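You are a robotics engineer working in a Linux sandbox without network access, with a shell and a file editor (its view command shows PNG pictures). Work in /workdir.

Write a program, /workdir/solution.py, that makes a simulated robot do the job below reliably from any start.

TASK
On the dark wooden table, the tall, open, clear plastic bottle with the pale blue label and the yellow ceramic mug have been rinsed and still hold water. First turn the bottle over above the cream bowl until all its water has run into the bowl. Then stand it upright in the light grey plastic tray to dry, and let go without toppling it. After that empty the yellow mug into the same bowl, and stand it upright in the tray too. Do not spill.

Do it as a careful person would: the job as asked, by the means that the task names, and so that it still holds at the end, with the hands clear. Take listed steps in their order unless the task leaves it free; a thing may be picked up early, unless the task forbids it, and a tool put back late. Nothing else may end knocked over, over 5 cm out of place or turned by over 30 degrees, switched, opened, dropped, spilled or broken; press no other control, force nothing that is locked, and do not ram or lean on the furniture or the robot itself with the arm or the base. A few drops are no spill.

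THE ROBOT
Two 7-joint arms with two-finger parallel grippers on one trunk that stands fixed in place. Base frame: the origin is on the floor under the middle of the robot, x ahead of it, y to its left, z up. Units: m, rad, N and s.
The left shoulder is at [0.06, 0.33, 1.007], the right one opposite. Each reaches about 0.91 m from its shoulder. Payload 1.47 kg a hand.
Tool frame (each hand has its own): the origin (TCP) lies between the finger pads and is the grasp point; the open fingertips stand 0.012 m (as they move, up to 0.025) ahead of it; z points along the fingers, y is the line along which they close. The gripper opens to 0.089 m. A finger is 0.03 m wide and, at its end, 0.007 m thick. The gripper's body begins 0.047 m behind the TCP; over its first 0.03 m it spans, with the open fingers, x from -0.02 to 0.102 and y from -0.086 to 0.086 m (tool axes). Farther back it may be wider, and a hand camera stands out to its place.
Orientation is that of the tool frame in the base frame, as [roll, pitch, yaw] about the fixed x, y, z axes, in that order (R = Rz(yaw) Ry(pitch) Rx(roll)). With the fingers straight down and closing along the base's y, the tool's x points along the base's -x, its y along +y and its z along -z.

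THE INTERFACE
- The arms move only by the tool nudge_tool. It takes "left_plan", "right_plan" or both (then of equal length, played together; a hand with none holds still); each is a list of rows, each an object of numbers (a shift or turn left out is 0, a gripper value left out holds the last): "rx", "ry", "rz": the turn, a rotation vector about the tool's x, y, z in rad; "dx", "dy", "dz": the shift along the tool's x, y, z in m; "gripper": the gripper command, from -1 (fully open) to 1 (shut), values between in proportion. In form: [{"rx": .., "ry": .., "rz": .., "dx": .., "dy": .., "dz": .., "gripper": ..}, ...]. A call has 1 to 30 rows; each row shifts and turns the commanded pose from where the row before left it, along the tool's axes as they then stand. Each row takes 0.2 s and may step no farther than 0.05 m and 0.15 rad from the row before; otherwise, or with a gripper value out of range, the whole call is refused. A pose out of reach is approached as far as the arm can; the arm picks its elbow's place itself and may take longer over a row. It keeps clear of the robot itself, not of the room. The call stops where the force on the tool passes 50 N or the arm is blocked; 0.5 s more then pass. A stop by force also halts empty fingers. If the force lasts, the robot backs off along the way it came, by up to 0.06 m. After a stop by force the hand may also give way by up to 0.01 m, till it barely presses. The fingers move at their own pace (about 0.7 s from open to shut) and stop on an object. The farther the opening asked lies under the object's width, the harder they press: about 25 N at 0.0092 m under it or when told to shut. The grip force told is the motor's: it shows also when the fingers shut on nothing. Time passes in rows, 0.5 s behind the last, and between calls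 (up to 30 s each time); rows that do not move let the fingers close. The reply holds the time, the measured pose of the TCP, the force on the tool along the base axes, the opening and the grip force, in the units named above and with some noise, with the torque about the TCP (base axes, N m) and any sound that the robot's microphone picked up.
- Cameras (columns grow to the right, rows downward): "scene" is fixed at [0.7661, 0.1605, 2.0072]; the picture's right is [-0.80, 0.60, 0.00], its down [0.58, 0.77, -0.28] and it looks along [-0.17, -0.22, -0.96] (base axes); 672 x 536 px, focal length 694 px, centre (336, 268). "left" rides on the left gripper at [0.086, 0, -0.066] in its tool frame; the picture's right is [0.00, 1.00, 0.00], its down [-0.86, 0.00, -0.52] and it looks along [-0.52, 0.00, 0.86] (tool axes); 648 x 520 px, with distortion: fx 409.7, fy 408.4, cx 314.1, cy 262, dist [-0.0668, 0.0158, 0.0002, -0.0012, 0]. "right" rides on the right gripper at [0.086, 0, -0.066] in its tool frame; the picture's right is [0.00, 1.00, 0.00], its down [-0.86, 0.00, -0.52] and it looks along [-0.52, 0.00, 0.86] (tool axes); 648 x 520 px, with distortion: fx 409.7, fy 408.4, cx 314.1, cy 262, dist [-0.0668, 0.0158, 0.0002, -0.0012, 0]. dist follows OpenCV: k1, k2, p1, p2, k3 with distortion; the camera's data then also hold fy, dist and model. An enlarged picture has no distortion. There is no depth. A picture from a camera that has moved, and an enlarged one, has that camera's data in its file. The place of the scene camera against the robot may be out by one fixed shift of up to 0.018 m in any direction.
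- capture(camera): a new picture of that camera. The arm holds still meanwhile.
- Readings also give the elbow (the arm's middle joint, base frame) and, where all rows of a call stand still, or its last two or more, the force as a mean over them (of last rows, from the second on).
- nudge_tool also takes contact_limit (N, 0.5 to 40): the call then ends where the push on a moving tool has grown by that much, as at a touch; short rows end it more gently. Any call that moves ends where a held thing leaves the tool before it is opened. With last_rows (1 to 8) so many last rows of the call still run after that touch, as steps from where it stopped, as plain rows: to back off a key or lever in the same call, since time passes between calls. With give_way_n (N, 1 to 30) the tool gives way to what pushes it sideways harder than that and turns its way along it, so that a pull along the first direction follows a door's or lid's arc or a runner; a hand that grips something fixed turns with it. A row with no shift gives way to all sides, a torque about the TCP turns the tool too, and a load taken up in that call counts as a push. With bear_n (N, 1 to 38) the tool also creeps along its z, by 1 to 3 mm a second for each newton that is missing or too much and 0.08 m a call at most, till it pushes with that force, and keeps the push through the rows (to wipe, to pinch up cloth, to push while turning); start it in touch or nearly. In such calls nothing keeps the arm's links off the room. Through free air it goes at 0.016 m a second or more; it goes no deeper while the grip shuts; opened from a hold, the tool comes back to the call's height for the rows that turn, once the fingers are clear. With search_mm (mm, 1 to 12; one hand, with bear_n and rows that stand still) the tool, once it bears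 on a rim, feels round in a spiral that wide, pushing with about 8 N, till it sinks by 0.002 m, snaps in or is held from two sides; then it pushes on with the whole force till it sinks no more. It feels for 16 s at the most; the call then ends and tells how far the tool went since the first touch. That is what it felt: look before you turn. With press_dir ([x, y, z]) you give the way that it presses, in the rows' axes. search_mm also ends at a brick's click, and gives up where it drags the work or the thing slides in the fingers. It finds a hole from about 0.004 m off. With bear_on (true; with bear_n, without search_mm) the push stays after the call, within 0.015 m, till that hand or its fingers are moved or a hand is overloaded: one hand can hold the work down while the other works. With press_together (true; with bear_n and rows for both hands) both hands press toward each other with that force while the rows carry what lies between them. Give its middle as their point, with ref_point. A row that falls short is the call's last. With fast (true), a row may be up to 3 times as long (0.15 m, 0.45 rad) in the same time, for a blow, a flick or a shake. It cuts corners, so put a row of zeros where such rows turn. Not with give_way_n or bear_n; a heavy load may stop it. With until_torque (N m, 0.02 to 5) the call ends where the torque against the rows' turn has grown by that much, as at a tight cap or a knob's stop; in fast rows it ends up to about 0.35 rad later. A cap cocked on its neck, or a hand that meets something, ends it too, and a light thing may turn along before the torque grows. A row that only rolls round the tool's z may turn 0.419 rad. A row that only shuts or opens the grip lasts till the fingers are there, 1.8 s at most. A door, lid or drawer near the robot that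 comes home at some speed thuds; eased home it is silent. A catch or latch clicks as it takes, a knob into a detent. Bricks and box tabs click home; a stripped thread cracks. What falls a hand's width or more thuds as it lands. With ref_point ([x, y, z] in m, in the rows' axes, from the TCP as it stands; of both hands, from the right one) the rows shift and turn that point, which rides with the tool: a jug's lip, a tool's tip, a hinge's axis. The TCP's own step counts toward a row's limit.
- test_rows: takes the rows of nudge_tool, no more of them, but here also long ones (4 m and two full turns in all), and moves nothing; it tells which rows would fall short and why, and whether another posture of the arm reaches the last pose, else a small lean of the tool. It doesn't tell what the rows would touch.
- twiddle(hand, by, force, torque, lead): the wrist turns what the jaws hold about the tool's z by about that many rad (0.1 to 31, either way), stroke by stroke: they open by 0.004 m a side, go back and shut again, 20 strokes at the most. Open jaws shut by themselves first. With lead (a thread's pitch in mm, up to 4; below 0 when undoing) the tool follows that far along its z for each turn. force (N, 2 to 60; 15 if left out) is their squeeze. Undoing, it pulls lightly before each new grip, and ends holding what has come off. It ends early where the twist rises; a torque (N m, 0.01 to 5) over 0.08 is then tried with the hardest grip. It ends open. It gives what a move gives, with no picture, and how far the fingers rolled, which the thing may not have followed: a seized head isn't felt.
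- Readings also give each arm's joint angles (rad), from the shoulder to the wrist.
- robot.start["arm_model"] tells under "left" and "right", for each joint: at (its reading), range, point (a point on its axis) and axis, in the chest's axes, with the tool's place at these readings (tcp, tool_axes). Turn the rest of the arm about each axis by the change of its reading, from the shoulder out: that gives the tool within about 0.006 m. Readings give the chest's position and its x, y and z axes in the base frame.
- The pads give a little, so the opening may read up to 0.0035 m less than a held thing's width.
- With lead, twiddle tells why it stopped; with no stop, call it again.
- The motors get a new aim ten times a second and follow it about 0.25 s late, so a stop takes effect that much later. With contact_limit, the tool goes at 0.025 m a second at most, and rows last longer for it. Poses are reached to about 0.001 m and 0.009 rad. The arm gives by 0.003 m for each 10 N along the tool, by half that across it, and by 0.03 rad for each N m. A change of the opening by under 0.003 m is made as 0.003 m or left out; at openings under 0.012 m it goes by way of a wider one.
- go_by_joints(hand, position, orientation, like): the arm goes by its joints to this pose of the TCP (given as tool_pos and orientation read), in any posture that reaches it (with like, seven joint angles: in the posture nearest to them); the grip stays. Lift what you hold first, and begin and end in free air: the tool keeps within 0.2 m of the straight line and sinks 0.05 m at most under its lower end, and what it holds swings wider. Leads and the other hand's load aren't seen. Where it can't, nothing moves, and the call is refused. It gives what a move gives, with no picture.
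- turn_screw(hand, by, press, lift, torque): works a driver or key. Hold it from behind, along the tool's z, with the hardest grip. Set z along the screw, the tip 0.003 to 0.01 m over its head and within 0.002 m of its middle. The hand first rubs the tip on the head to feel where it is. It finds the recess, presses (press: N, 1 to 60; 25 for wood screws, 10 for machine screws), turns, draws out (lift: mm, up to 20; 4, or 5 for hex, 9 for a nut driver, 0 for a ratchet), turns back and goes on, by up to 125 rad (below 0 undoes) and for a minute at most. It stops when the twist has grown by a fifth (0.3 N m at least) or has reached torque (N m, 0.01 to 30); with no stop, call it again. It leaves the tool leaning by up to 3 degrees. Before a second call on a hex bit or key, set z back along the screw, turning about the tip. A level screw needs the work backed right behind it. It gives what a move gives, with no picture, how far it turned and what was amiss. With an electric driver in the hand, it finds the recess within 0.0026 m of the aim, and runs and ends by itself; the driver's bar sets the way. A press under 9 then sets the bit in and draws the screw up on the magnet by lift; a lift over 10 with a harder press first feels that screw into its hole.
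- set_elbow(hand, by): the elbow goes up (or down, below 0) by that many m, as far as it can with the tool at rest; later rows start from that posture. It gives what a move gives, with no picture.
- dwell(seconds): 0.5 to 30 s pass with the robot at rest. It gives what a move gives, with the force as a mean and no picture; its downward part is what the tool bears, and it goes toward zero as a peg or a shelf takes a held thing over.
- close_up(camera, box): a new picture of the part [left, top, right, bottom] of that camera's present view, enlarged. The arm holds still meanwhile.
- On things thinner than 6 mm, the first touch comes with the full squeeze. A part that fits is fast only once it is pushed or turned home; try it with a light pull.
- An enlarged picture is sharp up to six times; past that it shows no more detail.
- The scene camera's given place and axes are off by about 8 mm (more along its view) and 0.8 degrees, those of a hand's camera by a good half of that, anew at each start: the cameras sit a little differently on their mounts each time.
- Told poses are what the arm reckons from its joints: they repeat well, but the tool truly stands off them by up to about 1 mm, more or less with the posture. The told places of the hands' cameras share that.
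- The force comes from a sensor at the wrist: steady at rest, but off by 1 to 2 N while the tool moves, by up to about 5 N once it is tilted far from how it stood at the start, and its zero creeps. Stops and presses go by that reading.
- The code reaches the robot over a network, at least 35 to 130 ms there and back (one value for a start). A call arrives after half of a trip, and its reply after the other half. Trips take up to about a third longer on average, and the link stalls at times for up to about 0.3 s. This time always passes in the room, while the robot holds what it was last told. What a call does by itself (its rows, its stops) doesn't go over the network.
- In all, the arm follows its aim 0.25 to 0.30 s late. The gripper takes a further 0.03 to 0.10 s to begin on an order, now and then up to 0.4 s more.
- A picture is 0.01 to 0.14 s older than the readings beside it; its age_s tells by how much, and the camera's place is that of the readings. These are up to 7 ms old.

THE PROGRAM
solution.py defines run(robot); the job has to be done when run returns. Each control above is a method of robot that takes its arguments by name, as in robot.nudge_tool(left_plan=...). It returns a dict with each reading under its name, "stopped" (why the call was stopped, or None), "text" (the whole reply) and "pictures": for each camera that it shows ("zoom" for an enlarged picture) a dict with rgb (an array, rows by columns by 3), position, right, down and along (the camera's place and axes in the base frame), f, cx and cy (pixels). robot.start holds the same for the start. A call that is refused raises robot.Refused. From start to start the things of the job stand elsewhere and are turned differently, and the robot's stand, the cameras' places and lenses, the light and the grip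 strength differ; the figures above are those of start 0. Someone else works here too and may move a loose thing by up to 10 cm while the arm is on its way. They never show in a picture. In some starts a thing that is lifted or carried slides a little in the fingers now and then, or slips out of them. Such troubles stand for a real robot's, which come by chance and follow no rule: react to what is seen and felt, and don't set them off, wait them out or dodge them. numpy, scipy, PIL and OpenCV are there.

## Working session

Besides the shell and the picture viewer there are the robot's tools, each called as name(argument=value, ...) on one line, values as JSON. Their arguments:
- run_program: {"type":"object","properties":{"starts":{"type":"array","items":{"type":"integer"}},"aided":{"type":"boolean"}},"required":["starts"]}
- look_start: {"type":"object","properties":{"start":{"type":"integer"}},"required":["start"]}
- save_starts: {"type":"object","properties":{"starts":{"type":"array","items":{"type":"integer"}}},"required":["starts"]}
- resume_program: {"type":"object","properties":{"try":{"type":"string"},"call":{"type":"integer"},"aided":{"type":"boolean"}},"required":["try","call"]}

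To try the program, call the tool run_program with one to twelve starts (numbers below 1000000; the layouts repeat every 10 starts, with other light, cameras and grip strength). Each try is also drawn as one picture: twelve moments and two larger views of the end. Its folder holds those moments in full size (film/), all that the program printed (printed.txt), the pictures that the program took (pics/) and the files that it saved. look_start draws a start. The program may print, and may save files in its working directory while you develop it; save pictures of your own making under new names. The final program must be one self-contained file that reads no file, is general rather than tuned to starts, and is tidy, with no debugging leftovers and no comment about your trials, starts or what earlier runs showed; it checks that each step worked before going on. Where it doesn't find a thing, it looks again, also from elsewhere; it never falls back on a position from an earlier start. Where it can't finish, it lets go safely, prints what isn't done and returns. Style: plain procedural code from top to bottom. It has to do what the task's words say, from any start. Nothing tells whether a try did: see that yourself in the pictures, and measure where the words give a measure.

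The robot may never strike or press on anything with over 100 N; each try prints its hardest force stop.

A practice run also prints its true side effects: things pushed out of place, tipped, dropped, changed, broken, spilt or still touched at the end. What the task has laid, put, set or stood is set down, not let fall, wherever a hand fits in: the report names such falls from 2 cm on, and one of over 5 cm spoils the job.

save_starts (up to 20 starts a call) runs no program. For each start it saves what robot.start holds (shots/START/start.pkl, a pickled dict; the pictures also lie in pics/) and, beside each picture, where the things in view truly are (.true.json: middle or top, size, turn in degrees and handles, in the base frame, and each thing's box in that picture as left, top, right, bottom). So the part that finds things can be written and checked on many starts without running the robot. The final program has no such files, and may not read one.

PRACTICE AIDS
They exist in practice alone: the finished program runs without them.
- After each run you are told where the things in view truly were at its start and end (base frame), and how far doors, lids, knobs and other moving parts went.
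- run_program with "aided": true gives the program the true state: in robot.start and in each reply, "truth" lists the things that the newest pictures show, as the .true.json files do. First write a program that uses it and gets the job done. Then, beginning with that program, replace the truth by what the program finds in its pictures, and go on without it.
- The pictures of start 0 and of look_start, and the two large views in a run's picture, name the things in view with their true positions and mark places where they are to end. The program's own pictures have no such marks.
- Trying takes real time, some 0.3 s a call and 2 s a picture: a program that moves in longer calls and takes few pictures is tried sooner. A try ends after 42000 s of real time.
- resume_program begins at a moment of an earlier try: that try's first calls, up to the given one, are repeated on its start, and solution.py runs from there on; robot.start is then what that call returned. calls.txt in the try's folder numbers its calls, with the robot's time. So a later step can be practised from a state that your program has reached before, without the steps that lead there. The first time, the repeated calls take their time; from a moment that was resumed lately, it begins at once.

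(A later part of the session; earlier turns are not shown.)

```bash
cd /workdir/dev && cat p3_see.py
```

```text
# ---------------------------------------------------------------- seeing

# Weights on the logarithms of red, green and blue that take the wood to 0 and a thing to about 1.
COLOUR = {"bottle": (-2.2, 0.0, 2.2), "mug": (-0.3, 1.5, -1.2), "bowl": (-0.4, 0.3, 1.0), "tray": (-0.9, 0.2, 1.2)}
REACH_AREA = ((0.36, 0.96), (-0.6, 0.6))


def project(view, points):
    local = (points - view["pose"][:3, 3]) @ view["pose"][:3, :3]
    return local[..., :2] / np.maximum(local[..., 2:], 0.005) * np.diag(view["lens"])[:2] + view["lens"][:2, 2]


def sample(image, pixels):
    """The image's values at these pixels; NaN outside it."""
    flat = np.float32(pixels.reshape(-1, pixels.shape[-2], 2))
    values = cv2.remap(image, flat, None, cv2.INTER_LINEAR, borderValue=(np.nan,) * 3)
    return values.reshape(pixels.shape[:-1] + image.shape[2:])


def shadow_of(view, parts):
    """The pixels that convex parts cover."""
    mask = np.zeros(view["rgb"].shape[:2], np.uint8)
    for part in parts:
        ahead = part[(part - view["pose"][:3, 3]) @ view["pose"][:3, 2] > 0.025]
        if len(ahead):
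            cv2.fillConvexPoly(mask, cv2.convexHull(np.int32(project(view, ahead))), 1)
    return mask


def robot_parts(world, hand):
    parts = [carried(tool_pose(world, hand), part) for part in hand_parts(world["reading"][hand + "_opening"])]
    if hand in world["held"]:
        parts.append(carried(tool_pose(world, hand) @ world["hold"], vessel_points(world["held"][hand])))
    return parts + [middle + radius * BALL for middle, radius in zip(*arm_balls(world["arms"][hand], joints_of(world, hand)))]


def look(world, camera):
    """A new picture without distortion. Its tint is its colour against the wood's; NaN where the robot hides it."""
    picture = world["robot"].capture(camera=camera)["pictures"][camera]
    lens = np.array([[picture["f"], 0, picture["cx"]], [0, picture.get("fy", picture["f"]), picture["cy"]], [0, 0, 1]])
    told = frame(picture["position"], np.column_stack([picture[axis] for axis in ("right", "down", "along")]))
    rgb = cv2.undistort(picture["rgb"], lens, np.array(picture.get("dist", np.zeros(5)), float))
    view = {"camera": camera, "rgb": rgb, "lens": lens, "told": told, "pose": told @ world["mount"][camera]}
    tint = cv2.GaussianBlur(np.log(np.float32(rgb) + 8), (0, 0), 0.7)
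    hidden = shadow_of(view, robot_parts(world, "left") + robot_parts(world, "right"))
    tint[cv2.dilate(hidden, np.ones((11, 11), np.uint8)) > 0] = np.nan
    if camera not in world["wood"]:
        table = spots_in((0.55, 0.9), (-0.35, 0.4), 0.01)
        world["wood"][camera] = np.nanmedian(sample(tint, project(view, table)), 0)
    view["tint"] = tint - world["wood"][camera]
    for _ in range(2):
        wood = view["tint"][bare_wood(view)]
        if len(wood) > 15000:
            view["tint"] -= np.median(wood[::7], 0)
    return view


def bare_wood(view):
    tint = cv2.GaussianBlur(view["tint"], (0, 0), 1.5)
    light = tint.mean(2)
    return (np.abs(tint - light[..., None]).max(2) < 0.11) & (np.abs(light) < 0.45)


def spots_in(x_span, y_span, step):
    return np.stack(np.meshgrid(np.arange(*x_span, step), np.arange(*y_span, step), TABLE_Z), -1).reshape(-1, 3)


def body_points(name):
    """Points whose convex hull is a thing's outline."""
    if name == "tray":
        rim = circle(TRAY_CORNER, TRAY_HEIGHT, 16) @ turn(UP * np.pi / 16)
        rim[:, :2] += np.sign(rim[:, :2]) * (TRAY_HALF - TRAY_CORNER)
        return np.vstack([rim, rim - 0.003 * UP, rim * [*(1 - TRAY_TAPER / TRAY_HALF), 0]])
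    profile = PROFILE[name][:-1] if name == "bottle" else PROFILE[name]
    return np.vstack([circle(radius, height, 48) for radius, height in profile])


def outline(view, body, pose, count):
    """Evenly spread points of a convex body that lie on its outline, and the outline's normals there."""
    pixels = project(view, carried(pose, body))
    hull = cv2.convexHull(np.float32(pixels), returnPoints=False)[:, 0]
    edges = pixels[np.roll(hull, -1)] - pixels[hull]
    lengths = np.linalg.norm(edges, axis=1)
    ends = np.cumsum(lengths)
    along = (np.arange(count) + 0.5) / count * ends[-1]
    edge = np.searchsorted(ends, along)
    share = ((ends[edge] - along) / lengths[edge])[:, None]
    points = share * body[hull[edge]] + (1 - share) * body[np.roll(hull, -1)[edge]]
    return points, edges[edge, ::-1] * [1, -1] / lengths[edge, None]


def pixels_per_metre(view, points):
    return view["lens"][0, 0] / np.maximum((points - view["pose"][:3, 3]) @ view["pose"][:3, 2], 0.02)


def outline_score(view, shade, points, normals, gap):
    """How well outlines (one in each row of points) part a thing's colour from its surroundings."""
    pixels = project(view, points)
    offset = (1 + gap * pixels_per_metre(view, points))[..., None] * normals
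    inside, outside = sample(shade, pixels - offset), sample(shade, pixels + offset)
    step = np.minimum(np.clip(inside - outside, -0.3, 0.6), inside)
    return np.nansum(step, -1) / np.maximum(np.isfinite(step).sum(-1), 0.7 * len(normals))


def edge_offsets(shade, pixels, normals, reach):
    """How far along each normal the shade falls off, and by how much."""
    offsets = np.arange(-np.ceil(reach) - 2, np.ceil(reach) + 2.1, 0.25)
    profile = sample(shade, pixels[:, None] + offsets[:, None] * normals[:, None])
    fall, offsets = profile[:, :-12] - profile[:, 12:], offsets[6:-6]
    best = np.argmax(np.nan_to_num(fall) * np.exp(-0.5 * (offsets / reach) ** 2), 1)
    weights = np.maximum(np.nan_to_num(fall), 1e-3) ** 3 * (np.abs(offsets - offsets[best, None]) < 1.6)
    strength = np.where(np.isfinite(profile).all(1), fall[np.arange(len(best)), best], np.nan)
    return weights @ offsets / weights.sum(1), strength


def fit_outline(view, shade, contour, pose, freedom, reach):
    """Fit a pose to the edges in a picture, where blur may swell an outline by a pixel or so.

    contour gives the outline for a pose; each row of freedom is a shift and a turn, in the thing's own
    axes, that it may make. Returns the pose, the share of the outline in view and the share of that on an edge.
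    """
    def moved(amounts):
        return pose @ frame(amounts[1:] @ freedom[:, :3], turn(amounts[1:] @ freedom[:, 3:]))

    amounts = np.zeros(1 + len(freedom))
    for span in (reach, reach / 2, reach / 3, 0.0):
        points, normals = contour(moved(amounts))
        placed = carried(moved(amounts), points)
        pixels, scale = project(view, placed), np.median(pixels_per_metre(view, placed))
        offsets, strength = edge_offsets(shade, pixels, normals, 2 + span * scale)
        weight = np.clip(np.nan_to_num(strength) / 0.3, 0, 1) * (strength > 0.08)
        edges = pixels + offsets[:, None] * normals

        def misses(amounts):
            gaps = ((project(view, carried(moved(amounts), points)) - edges) * normals).sum(1)
            return weight * (gaps + 1.5 * np.tanh(amounts[0] / 5))

        amounts = least_squares(lambda amounts: np.append(misses(amounts), 0.3 * amounts), amounts,
                                loss="cauchy", f_scale=0.7 + span * scale / 4, max_nfev=12).x
    on_edge = (weight > 0) & (np.abs(misses(amounts)) < weight * (0.9 + 0.0005 * scale))
    in_view = np.isfinite(strength)
    return moved(amounts), in_view.mean(), on_edge.sum() / max(in_view.sum(), 1)


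def calibrate_hand_camera(world, hand, views):
    """Work out how the camera really sits on its mount, from where the open fingers show."""
    view, tool = views[-1], tool_pose(world, hand)
    brightest = np.max([np.float32(other["rgb"]) for other in views], 0).mean(2)
    shade = 0.5 + 2 * (world["wood"][hand].mean() - cv2.GaussianBlur(np.log(brightest + 8), (0, 0), 0.7))
    inner = world["reading"][hand + "_opening"] / 2
    pad = box((-0.015, 0.015), (inner, inner + 0.007), (-0.03, 0.012), step=0.05)

    def contour(pose):
        points, normals = map(np.vstack, zip(*[outline(view, pad * [1, side, 1], pose, 90) for side in (-1, 1)]))
        tips = points[:, 2] > np.where(points[:, 0] > 0, -0.003, -0.016)
        return points[tips], normals[tips]

    shifts = np.mgrid[-12:13, -12:13, -12:13].reshape(3, -1).T * 0.001
    points, normals = contour(tool)
    scores = outline_score(view, shade, carried(tool, points + shifts[:, None]), normals, 0.0005)
    seen, _, agreement = fit_outline(view, shade, contour, tool @ frame(shifts[scores.argmax()]), 0.01 * np.eye(6)[:3], 0.001)
    if agreement > 0.5:
        world["mount"][hand] = frame((tool[:3, 3] - seen[:3, 3]) @ view["told"][:3, :3])
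    for other in views:
        other["pose"] = other["told"] @ world["mount"][hand]
    return agreement


def shade_of(view, name):
    return view["tint"] @ np.float32(COLOUR[name])


def search(view, name, area, foot):
    """The likeliest places of an upright thing in an area of the table, best first."""
    shade, body, found = shade_of(view, name), body_points(name), []
    step = 0.008 if name == "tray" else 0.005
    tile = spots_in((-0.06, 0.059), (-0.06, 0.059), step) * [1, 1, 0]
    for middle in spots_in(*[(low + 0.06, high + 0.059) for low, high in area], 0.12) + (foot - TABLE_Z) * UP:
        if (middle - view["pose"][:3, 3]) @ view["pose"][:3, 2] < 0.06:
            continue
        best = []
        for pose in upright(middle, np.arange(0, np.pi, np.pi / 20) if name == "tray" else np.zeros(1)):
            points, normals = outline(view, body, pose, 48)
            scores = outline_score(view, shade, carried(pose, points) + tile[:, None], normals, 0.7 * step)
            best.append((scores.max(), frame(tile[scores.argmax()]) @ pose))
        found.append(max(best, key=lambda entry: entry[0]))
    return [pose for score, pose in sorted(found, key=lambda entry: -entry[0])[:5] if score > 0.1]


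def ring_shows(view, pose):
    """How much of the white ring round the bottle's neck shows; None if it is out of view or seen edge on."""
    light, line = view["tint"].mean(2), (np.linalg.inv(pose) @ view["pose"])[:3, 3] - NECK_RING[1] * UP
    rings = np.array([circle(NECK_RING[0] + wider, NECK_RING[1], 36) for wider in np.linspace(-0.006, 0.006, 13)])
    values = sample(light, project(view, carried(pose, rings)))
    values = values[:, np.isfinite(values).all(0)]
    if values.shape[1] < 24 or line[2] < 0.4 * np.linalg.norm(line):
        return None
    return np.mean(values[3:10].max(0) > np.maximum(values[:3].min(0), values[10:].min(0)) + 0.08)


def handle_yaw(view, pose):
    """The way that the mug's handle points; None if it does not show."""
    shade = np.clip(shade_of(view, "mug"), 0, 0.6) - 0.25
    shade[cv2.dilate(shadow_of(view, [carried(pose, body_points("mug"))]), np.ones((3, 3), np.uint8)) > 0] = np.nan
    bow = np.vstack([np.linspace([a[0], 0, a[1]], [b[0], 0, b[1]], 6) for a, b in zip(HANDLE, HANDLE[1:])])
    bow += 0.004 * (np.array([0.055, 0, 0.055]) - bow) / 0.03
    yaws = np.radians(np.arange(-180, 180, 2.0))
    scores = np.nansum(sample(shade, project(view, carried(upright(pose[:3, 3], yaws), bow))), 1) / len(bow)
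    best = yaws[scores.argmax()]
    weights = np.maximum(scores - 0.6 * scores.max(), 0) * (np.abs(wrapped(yaws - best)) < 0.5)
    return best + weights @ wrapped(yaws - best) / weights.sum() if scores.max() > 0.06 else None


def water_level(view, pose):
    """How high the water stands in the bowl, by the dark line of its edge."""
    radius, height = np.array(PROFILE["bowl"][:-1]).T
    levels = np.arange(0.006, 0.04, 0.0005)
    rings = np.array([[circle(np.interp(level, height, radius) - inset, level, 40) for level in levels]
                      for inset in (0.0065, 0.002)])
    inside, outside = sample(view["tint"] @ np.float32([1.5, 0, -0.5]), project(view, carried(pose, rings)))
    steps = np.percentile(np.nan_to_num(outside - inside), 60, axis=1)
    return levels[steps.argmax()] if steps.max() > 0.1 else 0.0


def share_in_view(view, name, pose):
    points = outline(view, body_points(name), pose, 60)[0]
    return np.isfinite(sample(view["tint"], project(view, carried(pose, points)))).mean()


def recognise(view, name, guess):
    """Fit a thing near a guessed pose. Returns how sure the fit is (0 to 1) and the pose."""
    body = body_points(name)
    freedom = np.diag([0.02, 0.02, 0, 0, 0, 0.2])[[0, 1, 5] if name == "tray" else [0, 1]]
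    pose, in_view, agreement = fit_outline(view, shade_of(view, name), lambda pose: outline(view, body, pose, 120),
                                           guess, freedom, 0.006)
    points = outline(view, body, pose, 60)[0]
    inner = 0.88 * points + 0.12 * points.mean(0)
    filled = np.mean(sample(shade_of(view, name), project(view, carried(pose, inner))) > 0.4) / max(in_view, 0.01)
    sure = agreement * min(1.0, in_view / 0.6) * min(1.0, filled / 0.85)
    ring = ring_shows(view, pose) if name == "bottle" else None
    return sure if ring is None else min(1.0, sure * (0.4 + ring)), pose


def raised_points(views):
    """Points of whatever stands up from the table, by matching the last view with the others, level by level."""
    view, shape = views[-1], views[-1]["rgb"].shape[:2]
    eye, to_ray = view["pose"][:3, 3], view["pose"][:3, :3] @ np.linalg.inv(view["lens"])
    depths = 1 / np.linspace(1 / (eye[2] + 0.1), 1 / 0.17, 100)
    images = [other["tint"] - 0.7 * cv2.GaussianBlur(np.nan_to_num(other["tint"]), (0, 0), 6) for other in views]
    costs = np.empty((len(depths),) + shape, np.float32)
    for level, depth in enumerate(depths):
        misfits = []
        for other, image in zip(views[:-1], images):
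            across = np.eye(3) - np.outer(eye - other["pose"][:3, 3], UP) / depth
            warp = other["lens"] @ other["pose"][:3, :3].T @ across @ to_ray
            warped = cv2.warpPerspective(image, warp, shape[::-1], flags=cv2.INTER_LINEAR | cv2.WARP_INVERSE_MAP,
                                         borderValue=(np.nan,) * 3)
            misfit = cv2.transform(np.fmin(np.abs(warped - images[-1]), 0.25), np.full((1, 3), 1 / 3))
            misfits.append(cv2.blur(misfit, (11, 11)))
        costs[level] = np.mean(np.sort(misfits, 0)[:-1], 0)
    heights, best, least = eye[2] - depths, costs.argmin(0), costs.min(0)
    rival = np.where(np.abs(np.arange(len(depths))[:, None, None] - best) > 6, costs, 1).min(0)
    flat = costs[heights < TABLE_Z + 0.008].min(0)
    sure = (np.minimum(flat, rival) > 1.25 * least + 0.006) & (least < 0.06) & (heights[best] > TABLE_Z + 0.015)
    levels = np.int16(np.where(sure, best, -1))
    cv2.filterSpeckles(levels, -1, 120, 1)
    rows, columns = np.nonzero(levels >= 0)
    rays = np.column_stack([columns, rows, np.ones(len(rows))]) @ to_ray.T
    return eye - rays * (depths[best[rows, columns]] / rays[:, 2])[:, None]


def sightings(world, view, name, area):
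    """Fits of a thing in one view, best first: at its last known place, else anywhere in an area."""
    others = [carried(pose, vessel_points(other)) for other, pose in world["things"].items()
              if other in GRIP and name not in GRIP and other not in world["held"].values()]
    view = dict(view, tint=np.where(shadow_of(view, others)[..., None], np.nan, view["tint"]))
    known = world["things"].get(name)
    fits = [] if known is None else [recognise(view, name, known)]
    if not fits or fits[0][0] < 0.7:
        fits += [recognise(view, name, guess) for guess in search(view, name, area, TABLE_Z)]
    return sorted(fits, key=lambda fit: -fit[0])


def agreed_place(world, views, name, area):
    """The place of a thing that the views together are surest of, or None. Near cameras count most."""
    fits = [(*fit, view) for view in views for fit in sightings(world, view, name, area)[:1] if fit[0] > 0.45]
    groups = [[other for other in fits if apart(other[1], fit[1]) < 0.035] for fit in fits]
    group = max(groups, key=lambda group: sum(fit[0] for fit in group), default=[])
    if sum(fit[0] for fit in group) < 0.55:
        return None
    weights = [sure ** 2 / np.linalg.norm(view["pose"][:3, 3] - pose[:3, 3]) ** 4 for sure, pose, view in group]
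    position = np.average([fit[1][:3, 3] for fit in group], 0, weights)
    yaw = heading(group[np.argmax(weights)][1][:3, 0])
    if name == "mug":
        yaws = [handle_yaw(view, pose) for _, pose, view in group]
        yaw = next((yaw for yaw in yaws if yaw is not None), None)
        if yaw is None and name in world["things"] and apart(world["things"][name], frame(position)) < 0.02:
            yaw = heading(world["things"][name][:3, 0])
    return None if yaw is None else upright(position, yaw)


def calibrate_scene_camera(world, view):
    """Shift and turn the scene camera a little, so that it sees the things where the hands' cameras do."""
    fits = {name: sightings(world, view, name, REACH_AREA)[:1] for name in world["things"]}
    pairs = [(fit[1], world["things"][name], body_points(name).mean(0)) for name in fits for fit in fits[name]
             if fit[0] > 0.5 and apart(fit[1], world["things"][name]) < 0.045]
    seen, placed = (np.reshape([carried(pair[i], pair[2][None]) for pair in pairs], (-1, 3)) for i in (0, 1))

    def mount(amounts):
        return frame(0.012 * amounts[:3], turn(0.012 * amounts[3:]))

    def misses(amounts):
        return np.append((project(dict(view, pose=view["told"] @ mount(amounts)), placed) - project(view, seen)) / 2, amounts)

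    world["mount"]["scene"] = mount(least_squares(misses, np.zeros(6)).x)
    view["pose"] = view["told"] @ world["mount"]["scene"]
```

```bash
cd /workdir/dev && cat p4_plan.py
```

```text
# ---------------------------------------------------------------- planning

MAP_CORNER, MAP_CELL, MAP_SHAPE = np.array([-0.15, -0.9]), 0.003, (480, 600)
MAP_SPOTS = np.dstack([np.dstack(np.indices(MAP_SHAPE)) * MAP_CELL + MAP_CORNER, np.full(MAP_SHAPE, TABLE_Z)])
MARGINS = (0.006, 0.012, 0.018, 0.03)
YAWS = np.radians(np.arange(-120, 121, 7.5))
STAND_OFF, CARRY = 0.10, 0.12


def cells(points):
    index = np.clip(np.int32((points[..., :2] - MAP_CORNER) / MAP_CELL + 0.5), 0, np.array(MAP_SHAPE) - 1)
    return index[..., 0], index[..., 1]


def disc(radius):
    return cv2.getStructuringElement(cv2.MORPH_ELLIPSE, (2 * round(radius / MAP_CELL) + 1,) * 2)


def map_clutter(world, series, views):
    """The heights of the other things on the table, from series of neighbouring views and from single views."""
    known = [carried(pose, body_points(name) if name == "tray" else vessel_points(name))
             for name, pose in world["things"].items()]
    points = np.vstack([raised_points(neighbours) for neighbours in series])
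    for view in views:
        empty = np.uint8(bare_wood(view)) | shadow_of(view, known)
        empty = cv2.erode(cv2.dilate(empty, np.ones((5, 5))), np.ones((11, 11)), borderValue=0)
        columns, rows = np.int32(np.clip(project(view, points), 0, np.array(empty.shape[::-1]) - 1)).T
        points = points[empty[rows, columns] == 0]
    heights = np.zeros(MAP_SHAPE, np.float32)
    np.maximum.at(heights, cells(points), points[:, 2] - TABLE_Z)
    heights[cv2.dilate(height_map(world), disc(0.015)) > 0] = 0
    world["clutter"] = cv2.dilate(cv2.morphologyEx(heights, cv2.MORPH_CLOSE, disc(0.03)), disc(0.006))


def height_map(world, without=()):
    """How high things stand over each cell of the table."""
    heights = world["clutter"]
    for name in set(world["things"]) - set(without):
        pose = world["things"][name]
        x, y = np.moveaxis((MAP_SPOTS - pose[:3, 3]) @ pose[:3, :2], 2, 0)
        if name == "tray":
            inset = np.minimum(TRAY_HALF[0] - np.abs(x), TRAY_HALF[1] - np.abs(y))
            own = np.interp(inset, [0.0, 0.01, 0.02], [TRAY_HEIGHT, TRAY_HEIGHT, TRAY_FLOOR], left=0.0)
        else:
            radius, height = np.max(PROFILE[name], 0)
            handle = (name == "mug") & (np.abs(y) < 0.008) & (x > 0) & (x < np.max(HANDLE, 0)[0])
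            own = (height + pose[2, 3] - TABLE_Z) * ((np.hypot(x, y) < radius) | handle)
        heights = np.maximum(heights, np.float32(own))
    return heights


def headroom(heights, points, sideways):
    """The least height of each set of points over all that lies within some distance to their side."""
    return (points[..., 2] - TABLE_Z - cv2.dilate(heights, disc(sideways))[cells(points)]).min(-1)


def clearance(heights, routes, body):
    """The widest margin that a body keeps from everything along each route."""
    points, room = carried(np.float32(routes), np.float32(body)), np.zeros(len(routes))
    for margin in MARGINS:
        room[headroom(heights, points, margin).min(1) > margin] = margin
    return room


def hand_points(opening):
    return np.vstack(hand_parts(opening))


def best_route(world, hand, routes, room, costs, test=True):
    """The index of the route that is cheapest, roomy and well within the arm's reach."""
    arm, heights = world["arms"][hand], height_map(world, world["held"].values())
    usable = np.flatnonzero((room > 0) & np.isfinite(costs))
    if len(usable):
        tracks, miss = rehearse(arm, joints_of(world, hand), routes[usable])
        middles, radii = arm_balls(arm, tracks)
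        arm_room = np.min([headroom(heights, middles[:, :, i], radius + 0.01) - radius
                           for i, radius in enumerate(radii)], 0)
        spare, steps = joint_room(arm, tracks), np.abs(np.diff(tracks, axis=1)).max(2)
        total = (costs[usable] + 0.01 / room[usable] + 30 * np.maximum(0.02 - arm_room, 0) + 0.1 / np.maximum(spare, 0.01)
                 + (steps ** 2).sum(1) + 0.03 * ((tracks[:, -1] - REST) ** 2).sum(1))
        total[(miss > 0.002) | (spare < 0.08) | (arm_room < 0) | (steps.max(1) > 0.7)] = np.inf
        world["debug"] = dict(usable=usable, total=total, tracks=tracks, miss=miss, spare=spare, arm_room=arm_room, steps=steps, room=room, costs=costs)
        for index in usable[np.argsort(total)[:min(8, np.isfinite(total).sum())]]:
            rows = rows_between(np.concatenate([tool_pose(world, hand)[None], routes[index]]))
            if not test or "short" not in world["robot"].test_rows(**{hand + "_plan": rows})["text"]:
                world["debug"]["best"] = int(np.flatnonzero(usable == index)[0])
                return index
    raise OutOfReach(f"the {hand} arm has no clear way")


def rest_joints(arm, hand):
    return rehearse(arm, REST, leg(forward(arm, REST)[0], home_pose(hand), 4)[None])[0][0, -1]


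def plan_home(world, hand):
    """A way from a high pose to where the hand waits, which unwinds the arm if it can."""
    arm, tool = world["arms"][hand], tool_pose(world, hand)
    unwinding = forward(arm, np.linspace(joints_of(world, hand), rest_joints(arm, hand), 25)[1:])[0]
    routes = np.stack([unwinding, at_height(unwinding, np.maximum(unwinding[:, 2, 3], tool[2, 3].clip(max=TRAVEL_Z))),
                       leg(tool, home_pose(hand), 24)])
    room = clearance(height_map(world), routes, hand_points(FULL_OPENING))
    return routes[best_route(world, hand, routes, room, np.array([0.0, 0.0, 0.5]))]


def plan_retreat(world, hand):
    """A way for the open hand to draw back from whatever is near, and to rise."""
    tool, backs = tool_pose(world, hand), np.array([STAND_OFF, 0.06, 0.0])
    away = backed(tool, backs)
    routes = through(tool, (away, 4), (at_height(away, max(TRAVEL_Z, tool[2, 3])), 6))
    room = clearance(height_map(world, GRIP), routes[:, 1:], hand_points(FULL_OPENING))
    return routes[best_route(world, hand, routes, np.maximum(room, 0.001), -20 * backs)]


def grip_pose(name, pose, yaw):
    height, dip, short = GRIP[name]
    return backed(level_hand(pose[:3, 3] + height * UP, yaw, dip), short)


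def plan_grasp(world, hand, name, test=True):
    """The way to a spot in front of a vessel, and the heading from which to take it."""
    pose, body = world["things"][name], hand_points(FULL_OPENING)
    yaw, swoop = (grid.ravel() for grid in np.meshgrid(YAWS, [0.0, 0.08, 0.16]))
    grip = grip_pose(name, pose, yaw)
    near = backed(grip, STAND_OFF)
    routes = through(tool_pose(world, hand), (at_height(backed(near, swoop), TRAVEL_Z), 10), (near, 10),
                     (grip, 4), (raised(grip, CARRY), 4))
    room = np.minimum(clearance(height_map(world), routes[:, :20], body),
                      clearance(height_map(world, [name]), routes[:, 20:], body))
    handle_aside = np.abs(wrapped(heading(pose[:3, 0]) - yaw)) > np.radians(50)
    best = best_route(world, hand, routes, room, np.where(handle_aside & (name == "mug"), np.inf, 0.0), test)
    return routes[best, :20], yaw[best]


def plan_pour(world, hand, name, hold):
    """The way to the bowl, and the poses that tip the vessel over its lip, as low as all things allow."""
    yaw, side = (grid.ravel() for grid in np.meshgrid(YAWS, np.radians([-105, -90, -75, -60, -45, 45, 60, 75, 90, 105])))
    tilts = np.linspace(0, FLOW[name][2], 18)
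    way = upright([0, 0, 0], yaw + side)[:, None, :3, :3]
    spout = side - heading((level_hand([0, 0, 0], 0.0, GRIP[name][1]) @ hold)[:3, 0])
    radius, height = PROFILE[name][-1]
    lip = upright([0, 0, 0], spout) @ frame([radius, 0, height])
    aim = world["things"]["bowl"][:3, 3] + (PROFILE["bowl"][-1][1] + 0.015) * UP - 0.022 * way[..., 0]
    tools = frame(aim, way @ turn(np.outer(tilts, [0, 1, 0]))) @ np.linalg.inv(hold @ lip)[:, None]

    heights = height_map(world, [name])
    body = np.vstack([hand_points(world["reading"][hand + "_opening"]), carried(hold, vessel_points(name))])
    lift = np.maximum(0.01 - headroom(heights, carried(np.float32(tools), np.float32(body)), 0.012), 0)
    lift += np.interp(tilts, [0, FLOW[name][0]], [0.05, 0])
    lift = np.maximum(lift, cv2.blur(cv2.dilate(lift, np.ones((1, 3))), (3, 1)))
    tools = raised(tools, lift)

    ways = through(tool_pose(world, hand), (tools[:, 0], 12))
    flowing = (tilts > FLOW[name][0]) & (tilts < FLOW[name][1])
    costs = 50 * lift[:, flowing].mean(1) + 5 * lift[:, -1]
    costs[(lift[:, flowing].mean(1) > 0.07) | ((name == "mug") & (np.abs(wrapped(spout)) < 1.2))] = np.inf
    best = best_route(world, hand, np.concatenate([ways, tools], 1), clearance(heights, ways, body), costs)
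    world["debug"].update(yaw=yaw[best], side=side[best], lift=lift[best])
    return ways[best], tools[best], tilts


def plan_set_down(world, hand, name, hold, spots, spot_costs):
    """The way to a pose over one of the spots, from which the vessel can be lowered and left; and where it will stand."""
    spot, yaw = (grid.ravel() for grid in np.meshgrid(np.arange(len(spots)), YAWS))
    stands = upright(spots[spot], yaw + heading((level_hand([0, 0, 0], 0.0, GRIP[name][1]) @ hold)[:3, 0]))
    heights, shape = height_map(world, [name]), carried(stands, vessel_points(name))
    leeway = np.zeros(len(stands))
    for margin in MARGINS:
        leeway[headroom(heights, shape, margin) > -0.002] = margin
    keep = np.flatnonzero(leeway > 0)

    start, tools = tool_pose(world, hand), stands[keep] @ np.linalg.inv(hold)
    away = backed(tools, STAND_OFF)
    routes = through(start, (raised(tools, CARRY), 14), (tools, 4), (away, 4), (at_height(away, TRAVEL_Z), 6))
    room = np.min([leeway[keep], clearance(heights, routes, hand_points(FULL_OPENING)),
                   clearance(heights, routes[:, :14], carried(hold, vessel_points(name)))], 0)
    best = best_route(world, hand, routes, room, spot_costs[spot[keep]] + 0.01 / leeway[keep])
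    world["debug"].update(yaw=yaw[keep][best], spot=spot[keep][best])
    return routes[best, :14], stands[keep[best]]


def tray_spots(world, name):
    """Spots on the tray's floor, and their costs: the first vessel leaves the end nearest to the second free."""
    tray = world["things"]["tray"]
    reach = TRAY_HALF - 0.035 - PROFILE[name][1][0]
    spots = carried(tray, np.array([[x * reach[0], y * reach[1], TRAY_FLOOR] for x in (-1, 1) for y in (-1, 0, 1)]))
    if name == "mug":
        return spots, np.zeros(len(spots))
    shoulder = world["arms"]["left" if world["things"]["mug"][1, 3] > 0 else "right"]["point"][1]
    return spots, -30 * np.linalg.norm(spots - shoulder, axis=1)
```

```bash
cd /workdir/dev && cat p5_act.py; cat dbg.py
```

```text
# ---------------------------------------------------------------- keeping track of the things

def sight(world, name, first="scene"):
    """A thing's place (or None) by one camera after the other, and the views that it took."""
    views, known = [], world["things"].get(name)
    area = REACH_AREA if known is None else [(middle - 0.12, middle + 0.12) for middle in known[:2, 3]]
    for camera in dict.fromkeys((first, "scene") + HANDS):
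        views.append(look(world, camera))
        place = agreed_place(world, views, name, area)
        if place is not None and known is not None and apart(place, known) < 0.012:
            break
    return place, views


def locate(world, name, first="scene"):
    """Bring a thing's place up to date; search the whole table, and from other spots, if need be."""
    place, views = sight(world, name, first)
    if place is None:
        place = agreed_place(world, views, name, REACH_AREA)
    for hand, swing in [(hand, swing) for swing in (0.5, -0.5) for hand in HANDS if at_home(world, hand)]:
        if place is None:
            move(world, hand, raised(home_pose(hand), 0.04) @ frame(rotation=turn([swing, -0.2, 0])))
            place = agreed_place(world, [look(world, hand)], name, REACH_AREA)
            move(world, hand, home_pose(hand))
    if place is None:
        raise Trouble(f"the {name} is not seen standing on the table")
    if name not in GRIP or name not in world["things"] or shifted(name, place, world["things"][name]):
        world["things"][name] = place


def follow_moves(world):
    """Find those things anew that are plainly not where they were."""
    view = look(world, "scene")
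    for name, known in world["things"].items():
        if name not in world["held"].values() and share_in_view(view, name, known) > 0.8:
            sure, pose = recognise(view, name, known)
            if sure < 0.5 or shifted(name, pose, known):
                place = sight(world, name)[0]
                if place is not None and shifted(name, place, known):
                    world["things"][name] = place


def survey(world):
    """Calibrate the cameras, find the things of the job and map all else that stands on the table."""
    series = []
    for hand in HANDS:
        go_home(world, hand)
    for hand in HANDS:
        series.append([])
        for shift in np.vstack([circle(0.05, 0.0, 3) @ turn([0, -0.55, 0]).T, [0, 0, 0]]):
            move(world, hand, home_pose(hand) @ frame(shift))
            series[-1].append(look(world, hand))
        calibrate_hand_camera(world, hand, series[-1])
    views = [neighbours[-1] for neighbours in series]
    for name in COLOUR:
        place = agreed_place(world, views, name, REACH_AREA)
        if place is not None:
            world["things"][name] = place
    views.append(look(world, "scene"))
    calibrate_scene_camera(world, views[-1])
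    for name in COLOUR:
        if name not in world["things"]:
            locate(world, name)
    map_clutter(world, series, views)


def in_tray(world, name):
    position = (np.linalg.inv(world["things"]["tray"]) @ world["things"][name])[:2, 3]
    return (np.abs(position) < TRAY_HALF - PROFILE[name][0][0]).all()


def water_rose(world, name):
    """Whether the water in the bowl stands higher than before this vessel was poured; None while the bowl is hidden."""
    before = max([level for other, level in world["levels"].items() if other != name], default=0.0)
    for camera in ("scene",) + HANDS:
        view = look(world, camera)
        sure, pose = recognise(view, "bowl", world["things"]["bowl"])
        if sure > 0.7 and share_in_view(view, "bowl", pose) > 0.8:
            world["levels"][name] = water_level(view, pose)
            return bool(world["levels"][name] > before + 0.0015)
    return None


def bare_spots(world, camera, name):
    """Free spots of bare wood between the arms, the handiest first."""
    view, spots = look(world, camera), spots_in((0.45, 0.8), (-0.15, 0.151), 0.03)
    bare = sample(np.float32(bare_wood(view)), project(view, spots[:, None] + circle(0.05, 0.0, 16))).min(1) > 0.5
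    spots = spots[bare & (cv2.dilate(height_map(world, [name]), disc(0.05))[cells(spots)] == 0)]
    return spots[np.argsort(np.linalg.norm(spots - [0.6, 0.0, TABLE_Z], axis=1))]


# ---------------------------------------------------------------- the steps of the job

def go_home(world, hand):
    """Take the hand to where it waits, with the elbow swung outward: from there the wrist stays high in a grasp."""
    arm = world["arms"][hand]
    move(world, hand, plan_home(world, hand), 0.2, 0.6)
    now, wanted = forward(arm, np.array([joints_of(world, hand), rest_joints(arm, hand)]))[1][:, 3, 2]
    if abs(wanted - now) > 0.005:
        world["reading"] = world["robot"].set_elbow(hand=hand, by=float(wanted - now))


def let_go(world, hand):
    """Open the fingers, draw the hand back and take it to where it waits."""
    set_fingers(world, hand, -1.0)
    way = plan_retreat(world, hand)
    move(world, hand, way[:4], 0.07)
    move(world, hand, way[4:])
    go_home(world, hand)


def right_vessel(world, hand):
    """Turn the held vessel upright, and raise it to the height at which it is carried."""
    vessel = tool_pose(world, hand) @ world["hold"]
    swing = np.cross(vessel[:3, 2], UP)
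    standing = frame(vessel[:3, 3], turn(swing * tilt_of(vessel) / max(np.linalg.norm(swing), 1e-6)) @ vessel[:3, :3])
    tool = at_height(standing, TABLE_Z + CARRY) @ np.linalg.inv(world["hold"])
    tool[:2, 3] = tool_pose(world, hand)[:2, 3]
    move(world, hand, tool, 0.08)


def approach(world, hand, name, stages, camera="scene"):
    """Go toward a thing stage by stage, as long as it stays where it was. Returns its place as last seen."""
    planned = world["things"][name]
    for stage in stages:
        move(world, hand, stage)
        place, views = sight(world, name, camera)
        if place is None and max(share_in_view(view, name, planned) for view in views) > 0.6:
            raise Trouble(f"the {name} is not where it was")
        if place is not None and shifted(name, place, planned):
            world["things"][name] = place
            raise Trouble(f"the {name} has been moved")
    return planned if place is None else place


def pick_up(world, hand, name):
    way, yaw = plan_grasp(world, hand, name)
    approach(world, hand, name, (way[:10], way[10:16]))
    stage = way[16:]
    for gaps in ((STAND_OFF, 0.06), (0.06, 0.0)):
        world["things"][name] = approach(world, hand, name, [stage], hand)
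        stage = backed(grip_pose(name, world["things"][name], yaw), np.array(gaps))
    move(world, hand, stage, 0.07)
    set_fingers(world, hand, 1.0)
    if not grips(world, hand, name):
        raise Trouble(f"the fingers did not close on the {name}")
    world["held"][hand], world["hold"] = name, np.linalg.inv(stage[-1]) @ world["things"][name]
    right_vessel(world, hand)


def pour(world, hand, name):
    follow_moves(world)
    locate(world, "bowl", OTHER[hand])
    way, poses, tilts = plan_pour(world, hand, name, world["hold"])
    early, flowing = tilts < FLOW[name][0] - 0.2, tilts < FLOW[name][1]
    approach(world, hand, "bowl", (way[:7], way[7:], poses[early]))
    move(world, hand, poses[flowing & ~early], 0.05, 0.13)
    move(world, hand, poses[~flowing], 0.08, 0.3)
    nudge(world, hand, [{}] * 15)
    world["poured"].append(name)
    move(world, hand, poses[::-1])


def set_down(world, hand, name, place):
    """Lower the held vessel from above its place until it stands, and let go."""
    move(world, hand, raised(place @ np.linalg.inv(world["hold"]), 0.04), 0.08)
    lower_to_touch(world, hand, 0.09)
    world["things"][world["held"].pop(hand)] = place
    let_go(world, hand)


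def stand_in_tray(world, hand, name):
    """Carry the vessel to the tray; from there the bowl is in sight. If its water has not risen, pour once more."""
    follow_moves(world)
    way, place = plan_set_down(world, hand, name, world["hold"], *tray_spots(world, name))
    approach(world, hand, "tray", (way[:8], way[8:]))
    if world["poured"].count(name) == 1 and water_rose(world, name) is False:
        pour(world, hand, name)
    else:
        set_down(world, hand, name, place)


def put_aside(world, hand, name, taker):
    """Stand the held vessel on bare wood, where the taker's hand, if one is named, can get at it."""
    for spot in bare_spots(world, OTHER[hand], name)[:20]:
        try:
            way, place = plan_set_down(world, hand, name, world["hold"], spot[None], np.zeros(1))
            if taker:
                plan_grasp(dict(world, things={**world["things"], name: place}, held={}), taker, name, test=False)
        except OutOfReach:
            continue
        move(world, hand, way)
        return set_down(world, hand, name, place)
    raise OutOfReach(f"there is no spot at which to put the {name} down")


def free_hand(world, hand, taker=None):
    """See to it that a hand is empty and out of the way."""
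    if hand in world["held"]:
        right_vessel(world, hand)
        put_aside(world, hand, world["held"][hand], taker)
    elif not at_home(world, hand):
        let_go(world, hand)


def empty_and_stand(world, name):
    """Work on a vessel until it is seen standing empty in the tray. After a trouble, go on from how things then are."""
    hand = "left" if world["things"][name][1, 3] > 0.03 else "right"
    for _ in range(ATTEMPTS):
        try:
            free_hand(world, OTHER[hand], taker=hand)
            if hand in world["held"]:
                right_vessel(world, hand)
            else:
                free_hand(world, hand)
                follow_moves(world)
                locate(world, name)
                if name in world["poured"] and in_tray(world, name):
                    return
                pick_up(world, hand, name)
            if name not in world["poured"]:
                pour(world, hand, name)
            stand_in_tray(world, hand, name)
        except OutOfReach:
            hand = OTHER[hand]
        except (Trouble, world["robot"].Refused) as trouble:
            print("Trying again:", trouble)
    raise Trouble(f"the {name} could not be {'stood in the tray' if name in world['poured'] else 'emptied'}")


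def run(robot):
    world = {"robot": robot, "reading": robot.start, "arms": {hand: arm_model(robot.start, hand) for hand in HANDS},
             "mount": {camera: np.eye(4) for camera in HANDS + ("scene",)}, "wood": {}, "things": {}, "held": {},
             "clutter": np.zeros(MAP_SHAPE, np.float32), "poured": [], "levels": {}}
    to_do = ["bottle", "mug"]
    try:
        survey(world)
        for name in list(to_do):
            empty_and_stand(world, name)
            if not water_rose(world, name):
                print(f"The water of the {name} was not seen to arrive in the bowl.")
            to_do.remove(name)
        to_do.append("bottle")
        empty_and_stand(world, "bottle")
        print("Done: the bottle and the mug are emptied into the bowl and stand in the tray.")
    except (Trouble, robot.Refused) as trouble:
        print(f"Not done: emptying the {' and the '.join(to_do)} and standing in the tray, since {trouble}.")
        for hand in HANDS:
            try:
                free_hand(world, hand)
            except (Trouble, robot.Refused) as trouble:
                print(f"The {hand} hand could not be freed, since {trouble}.")
# ---- development wrapper
import pickle,time as _time
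np.set_printoptions(precision=3,suppress=True,linewidth=200)
_KEY={'bottle':'rubbing alcohol bottle','mug':'yellow mug','bowl':'prep bowl','tray':'takeout tray'}
_D=dict(n=0,truth={},world=None,log=open('log.txt','w'))
def _p(*a): print(*a,file=_D['log'],flush=True)
def _true(name):
    t=_D['truth'].get(_KEY[name])
    if t: return upright([t['centre'][0],t['centre'][1],t['foot_top_z'][0]],np.radians(t['yaw']))@frame([-0.0195*(name=='mug'),0,0])
class _Proxy:
    def __init__(s,r): s.r=r; s.start=r.start; s.Refused=r.Refused
    def __getattr__(s,k):
        def call(**kw):
            w=_D['world']; pred=None
            if k=='nudge_tool' and w:
                h='left' if 'left_plan' in kw else 'right'
            out=getattr(s.r,k)(**kw); _D['n']+=1
            for t in out.get('truth') or []: _D['truth'][t['name']]=t
            if k=='capture':
                cam=kw['camera']
                pickle.dump((out['pictures'][cam],out.get('truth'),{a:b for a,b in w['reading'].items() if a!='pictures'},{a:w.get(a) for a in('mount','wood','things','held','hold')}),open(f"c{_D['n']:03d}_{cam}.pkl",'wb'))
            if k=='nudge_tool':
                extra=''
                if h in w['held'] and out.get('truth'):
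                    n=w['held'][h]; t=[t for t in out['truth'] if t['name']==_KEY[n]]
                    if t:
                        T=frame(out[h+'_tool_pos'],Rotation.from_euler('xyz',out[h+'_orientation']).as_matrix()); V=T@w['hold']; c=carried(V,np.array([[0.0195*(n=='mug'),0,PROFILE[n][-1][1]/2]]))[0]
                        extra=f" inhand {(np.array(t[0]['centre'])-c)@T[:3,:3]*1000} tilt {t[0]['tilt']} vs {np.degrees(tilt_of(V)):.0f}"
                sound=[l for l in out['text'].split('\n') if 'sound' in l or 'hear' in l]
                _p(f"{_D['n']:3d} t{out['time']:.0f} {h[0]} {len(kw[h+'_plan'])} {np.array(out[h+'_tool_pos'])} q{np.round(out[h+'_joint angles'],1)} F{out[h+'_ft_force']} op {out[h+'_opening']} {out[h+'_gripper_force']}",out['stopped'] or '',extra,*sound)
            if k=='test_rows' and 'short' in out['text']: _p('   test:',out['text'][:200])
            return out
        return call
def _wrap(name,after=None):
    f=globals()[name]
    def g(*a,**k):
        if a and isinstance(a[0],dict) and 'robot' in a[0] and _D['world'] is None: _D['world']=a[0]
        t0=_time.process_time()
        try: r=f(*a,**k)
        except Trouble as e: _p(f'  !! {name}',[x for x in a if isinstance(x,str)],e); raise
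        if after: after(r,_time.process_time()-t0,*a,**k)
        return r
    globals()[name]=g
def _loc(r,dt,w,name,*a,**k):
    T=_true(name); _p(f"  == {name} {w['things'][name][:3,3]} yaw {np.degrees(heading(w['things'][name][:3,0])):.0f}",'' if T is None else f"err {(w['things'][name][:2,3]-T[:2,3])*1000}",f'call {_D["n"]} {dt:.1f}s')
def _sur(r,dt,w):
    for n in _KEY: _loc(r,dt,w,n)
    pickle.dump((w['clutter'],w['things']),open('map.pkl','wb'))
def _plan(tag):
    def f(r,dt,w,*a,**k):
        d=w['debug']; b=d['best']; i=d['usable'][b]; q=d['tracks'][b]
        _p(f"  ## {tag} {[x for x in a if isinstance(x,str)]} n{np.isfinite(d['total']).sum()} tot {d['total'][b]:.1f} room {d['room'][i]:.3f} arm {d['arm_room'][b]:.3f} spare {d['spare'][b]:.2f} step {d['steps'][b].max():.2f}",{x:np.round(np.degrees(d[x])) for x in('yaw','side') if x in d},(d['lift'][7:]*1000).astype(int) if 'lift' in d else '',f'{dt:.1f}s')
        _p('      q',*[f'{j}:{q[j].round(1)}' for j in dict(grasp=(9,19,27),pour=(11,29),set=(13,17,27),home=(23,))[tag]])
    return f
_wrap('locate',_loc); _wrap('survey',_sur); _wrap('plan_grasp',_plan('grasp')); _wrap('plan_pour',_plan('pour')); _wrap('plan_set_down',_plan('set')); _wrap('plan_home',_plan('home'))
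_wrap('sightings',lambda r,dt,w,v,n,a:_p('     sight',n,v['camera'],[f"{s:.2f} {p[:2,3]}" for s,p in r[:2]]))
_wrap('calibrate_hand_camera',lambda r,dt,w,h,v:_p('  cal',h,r,w['mount'][h][:3,3]*1000))
for _n in('pick_up','pour','stand_in_tray','put_aside','set_down'): _wrap(_n,(lambda n:lambda r,dt,*a,**k:_p(f'  ** {n} done, call',_D['n']))(_n))
_wrap('water_rose',lambda r,dt,w,n:_p('  ~~ water',n,r,w['levels']))
_wrap('approach')
_wrap('move')
def _snap(name):
    f=globals()[name]
    def g(w,hand,*a,**k):
        if hand in w['held']: look(w,hand)
        return f(w,hand,*a,**k)
    globals()[name]=g
for _n in('right_vessel','plan_pour','plan_set_down','set_down'): _snap(_n)
_run=run
def run(robot): _run(_Proxy(robot))
```

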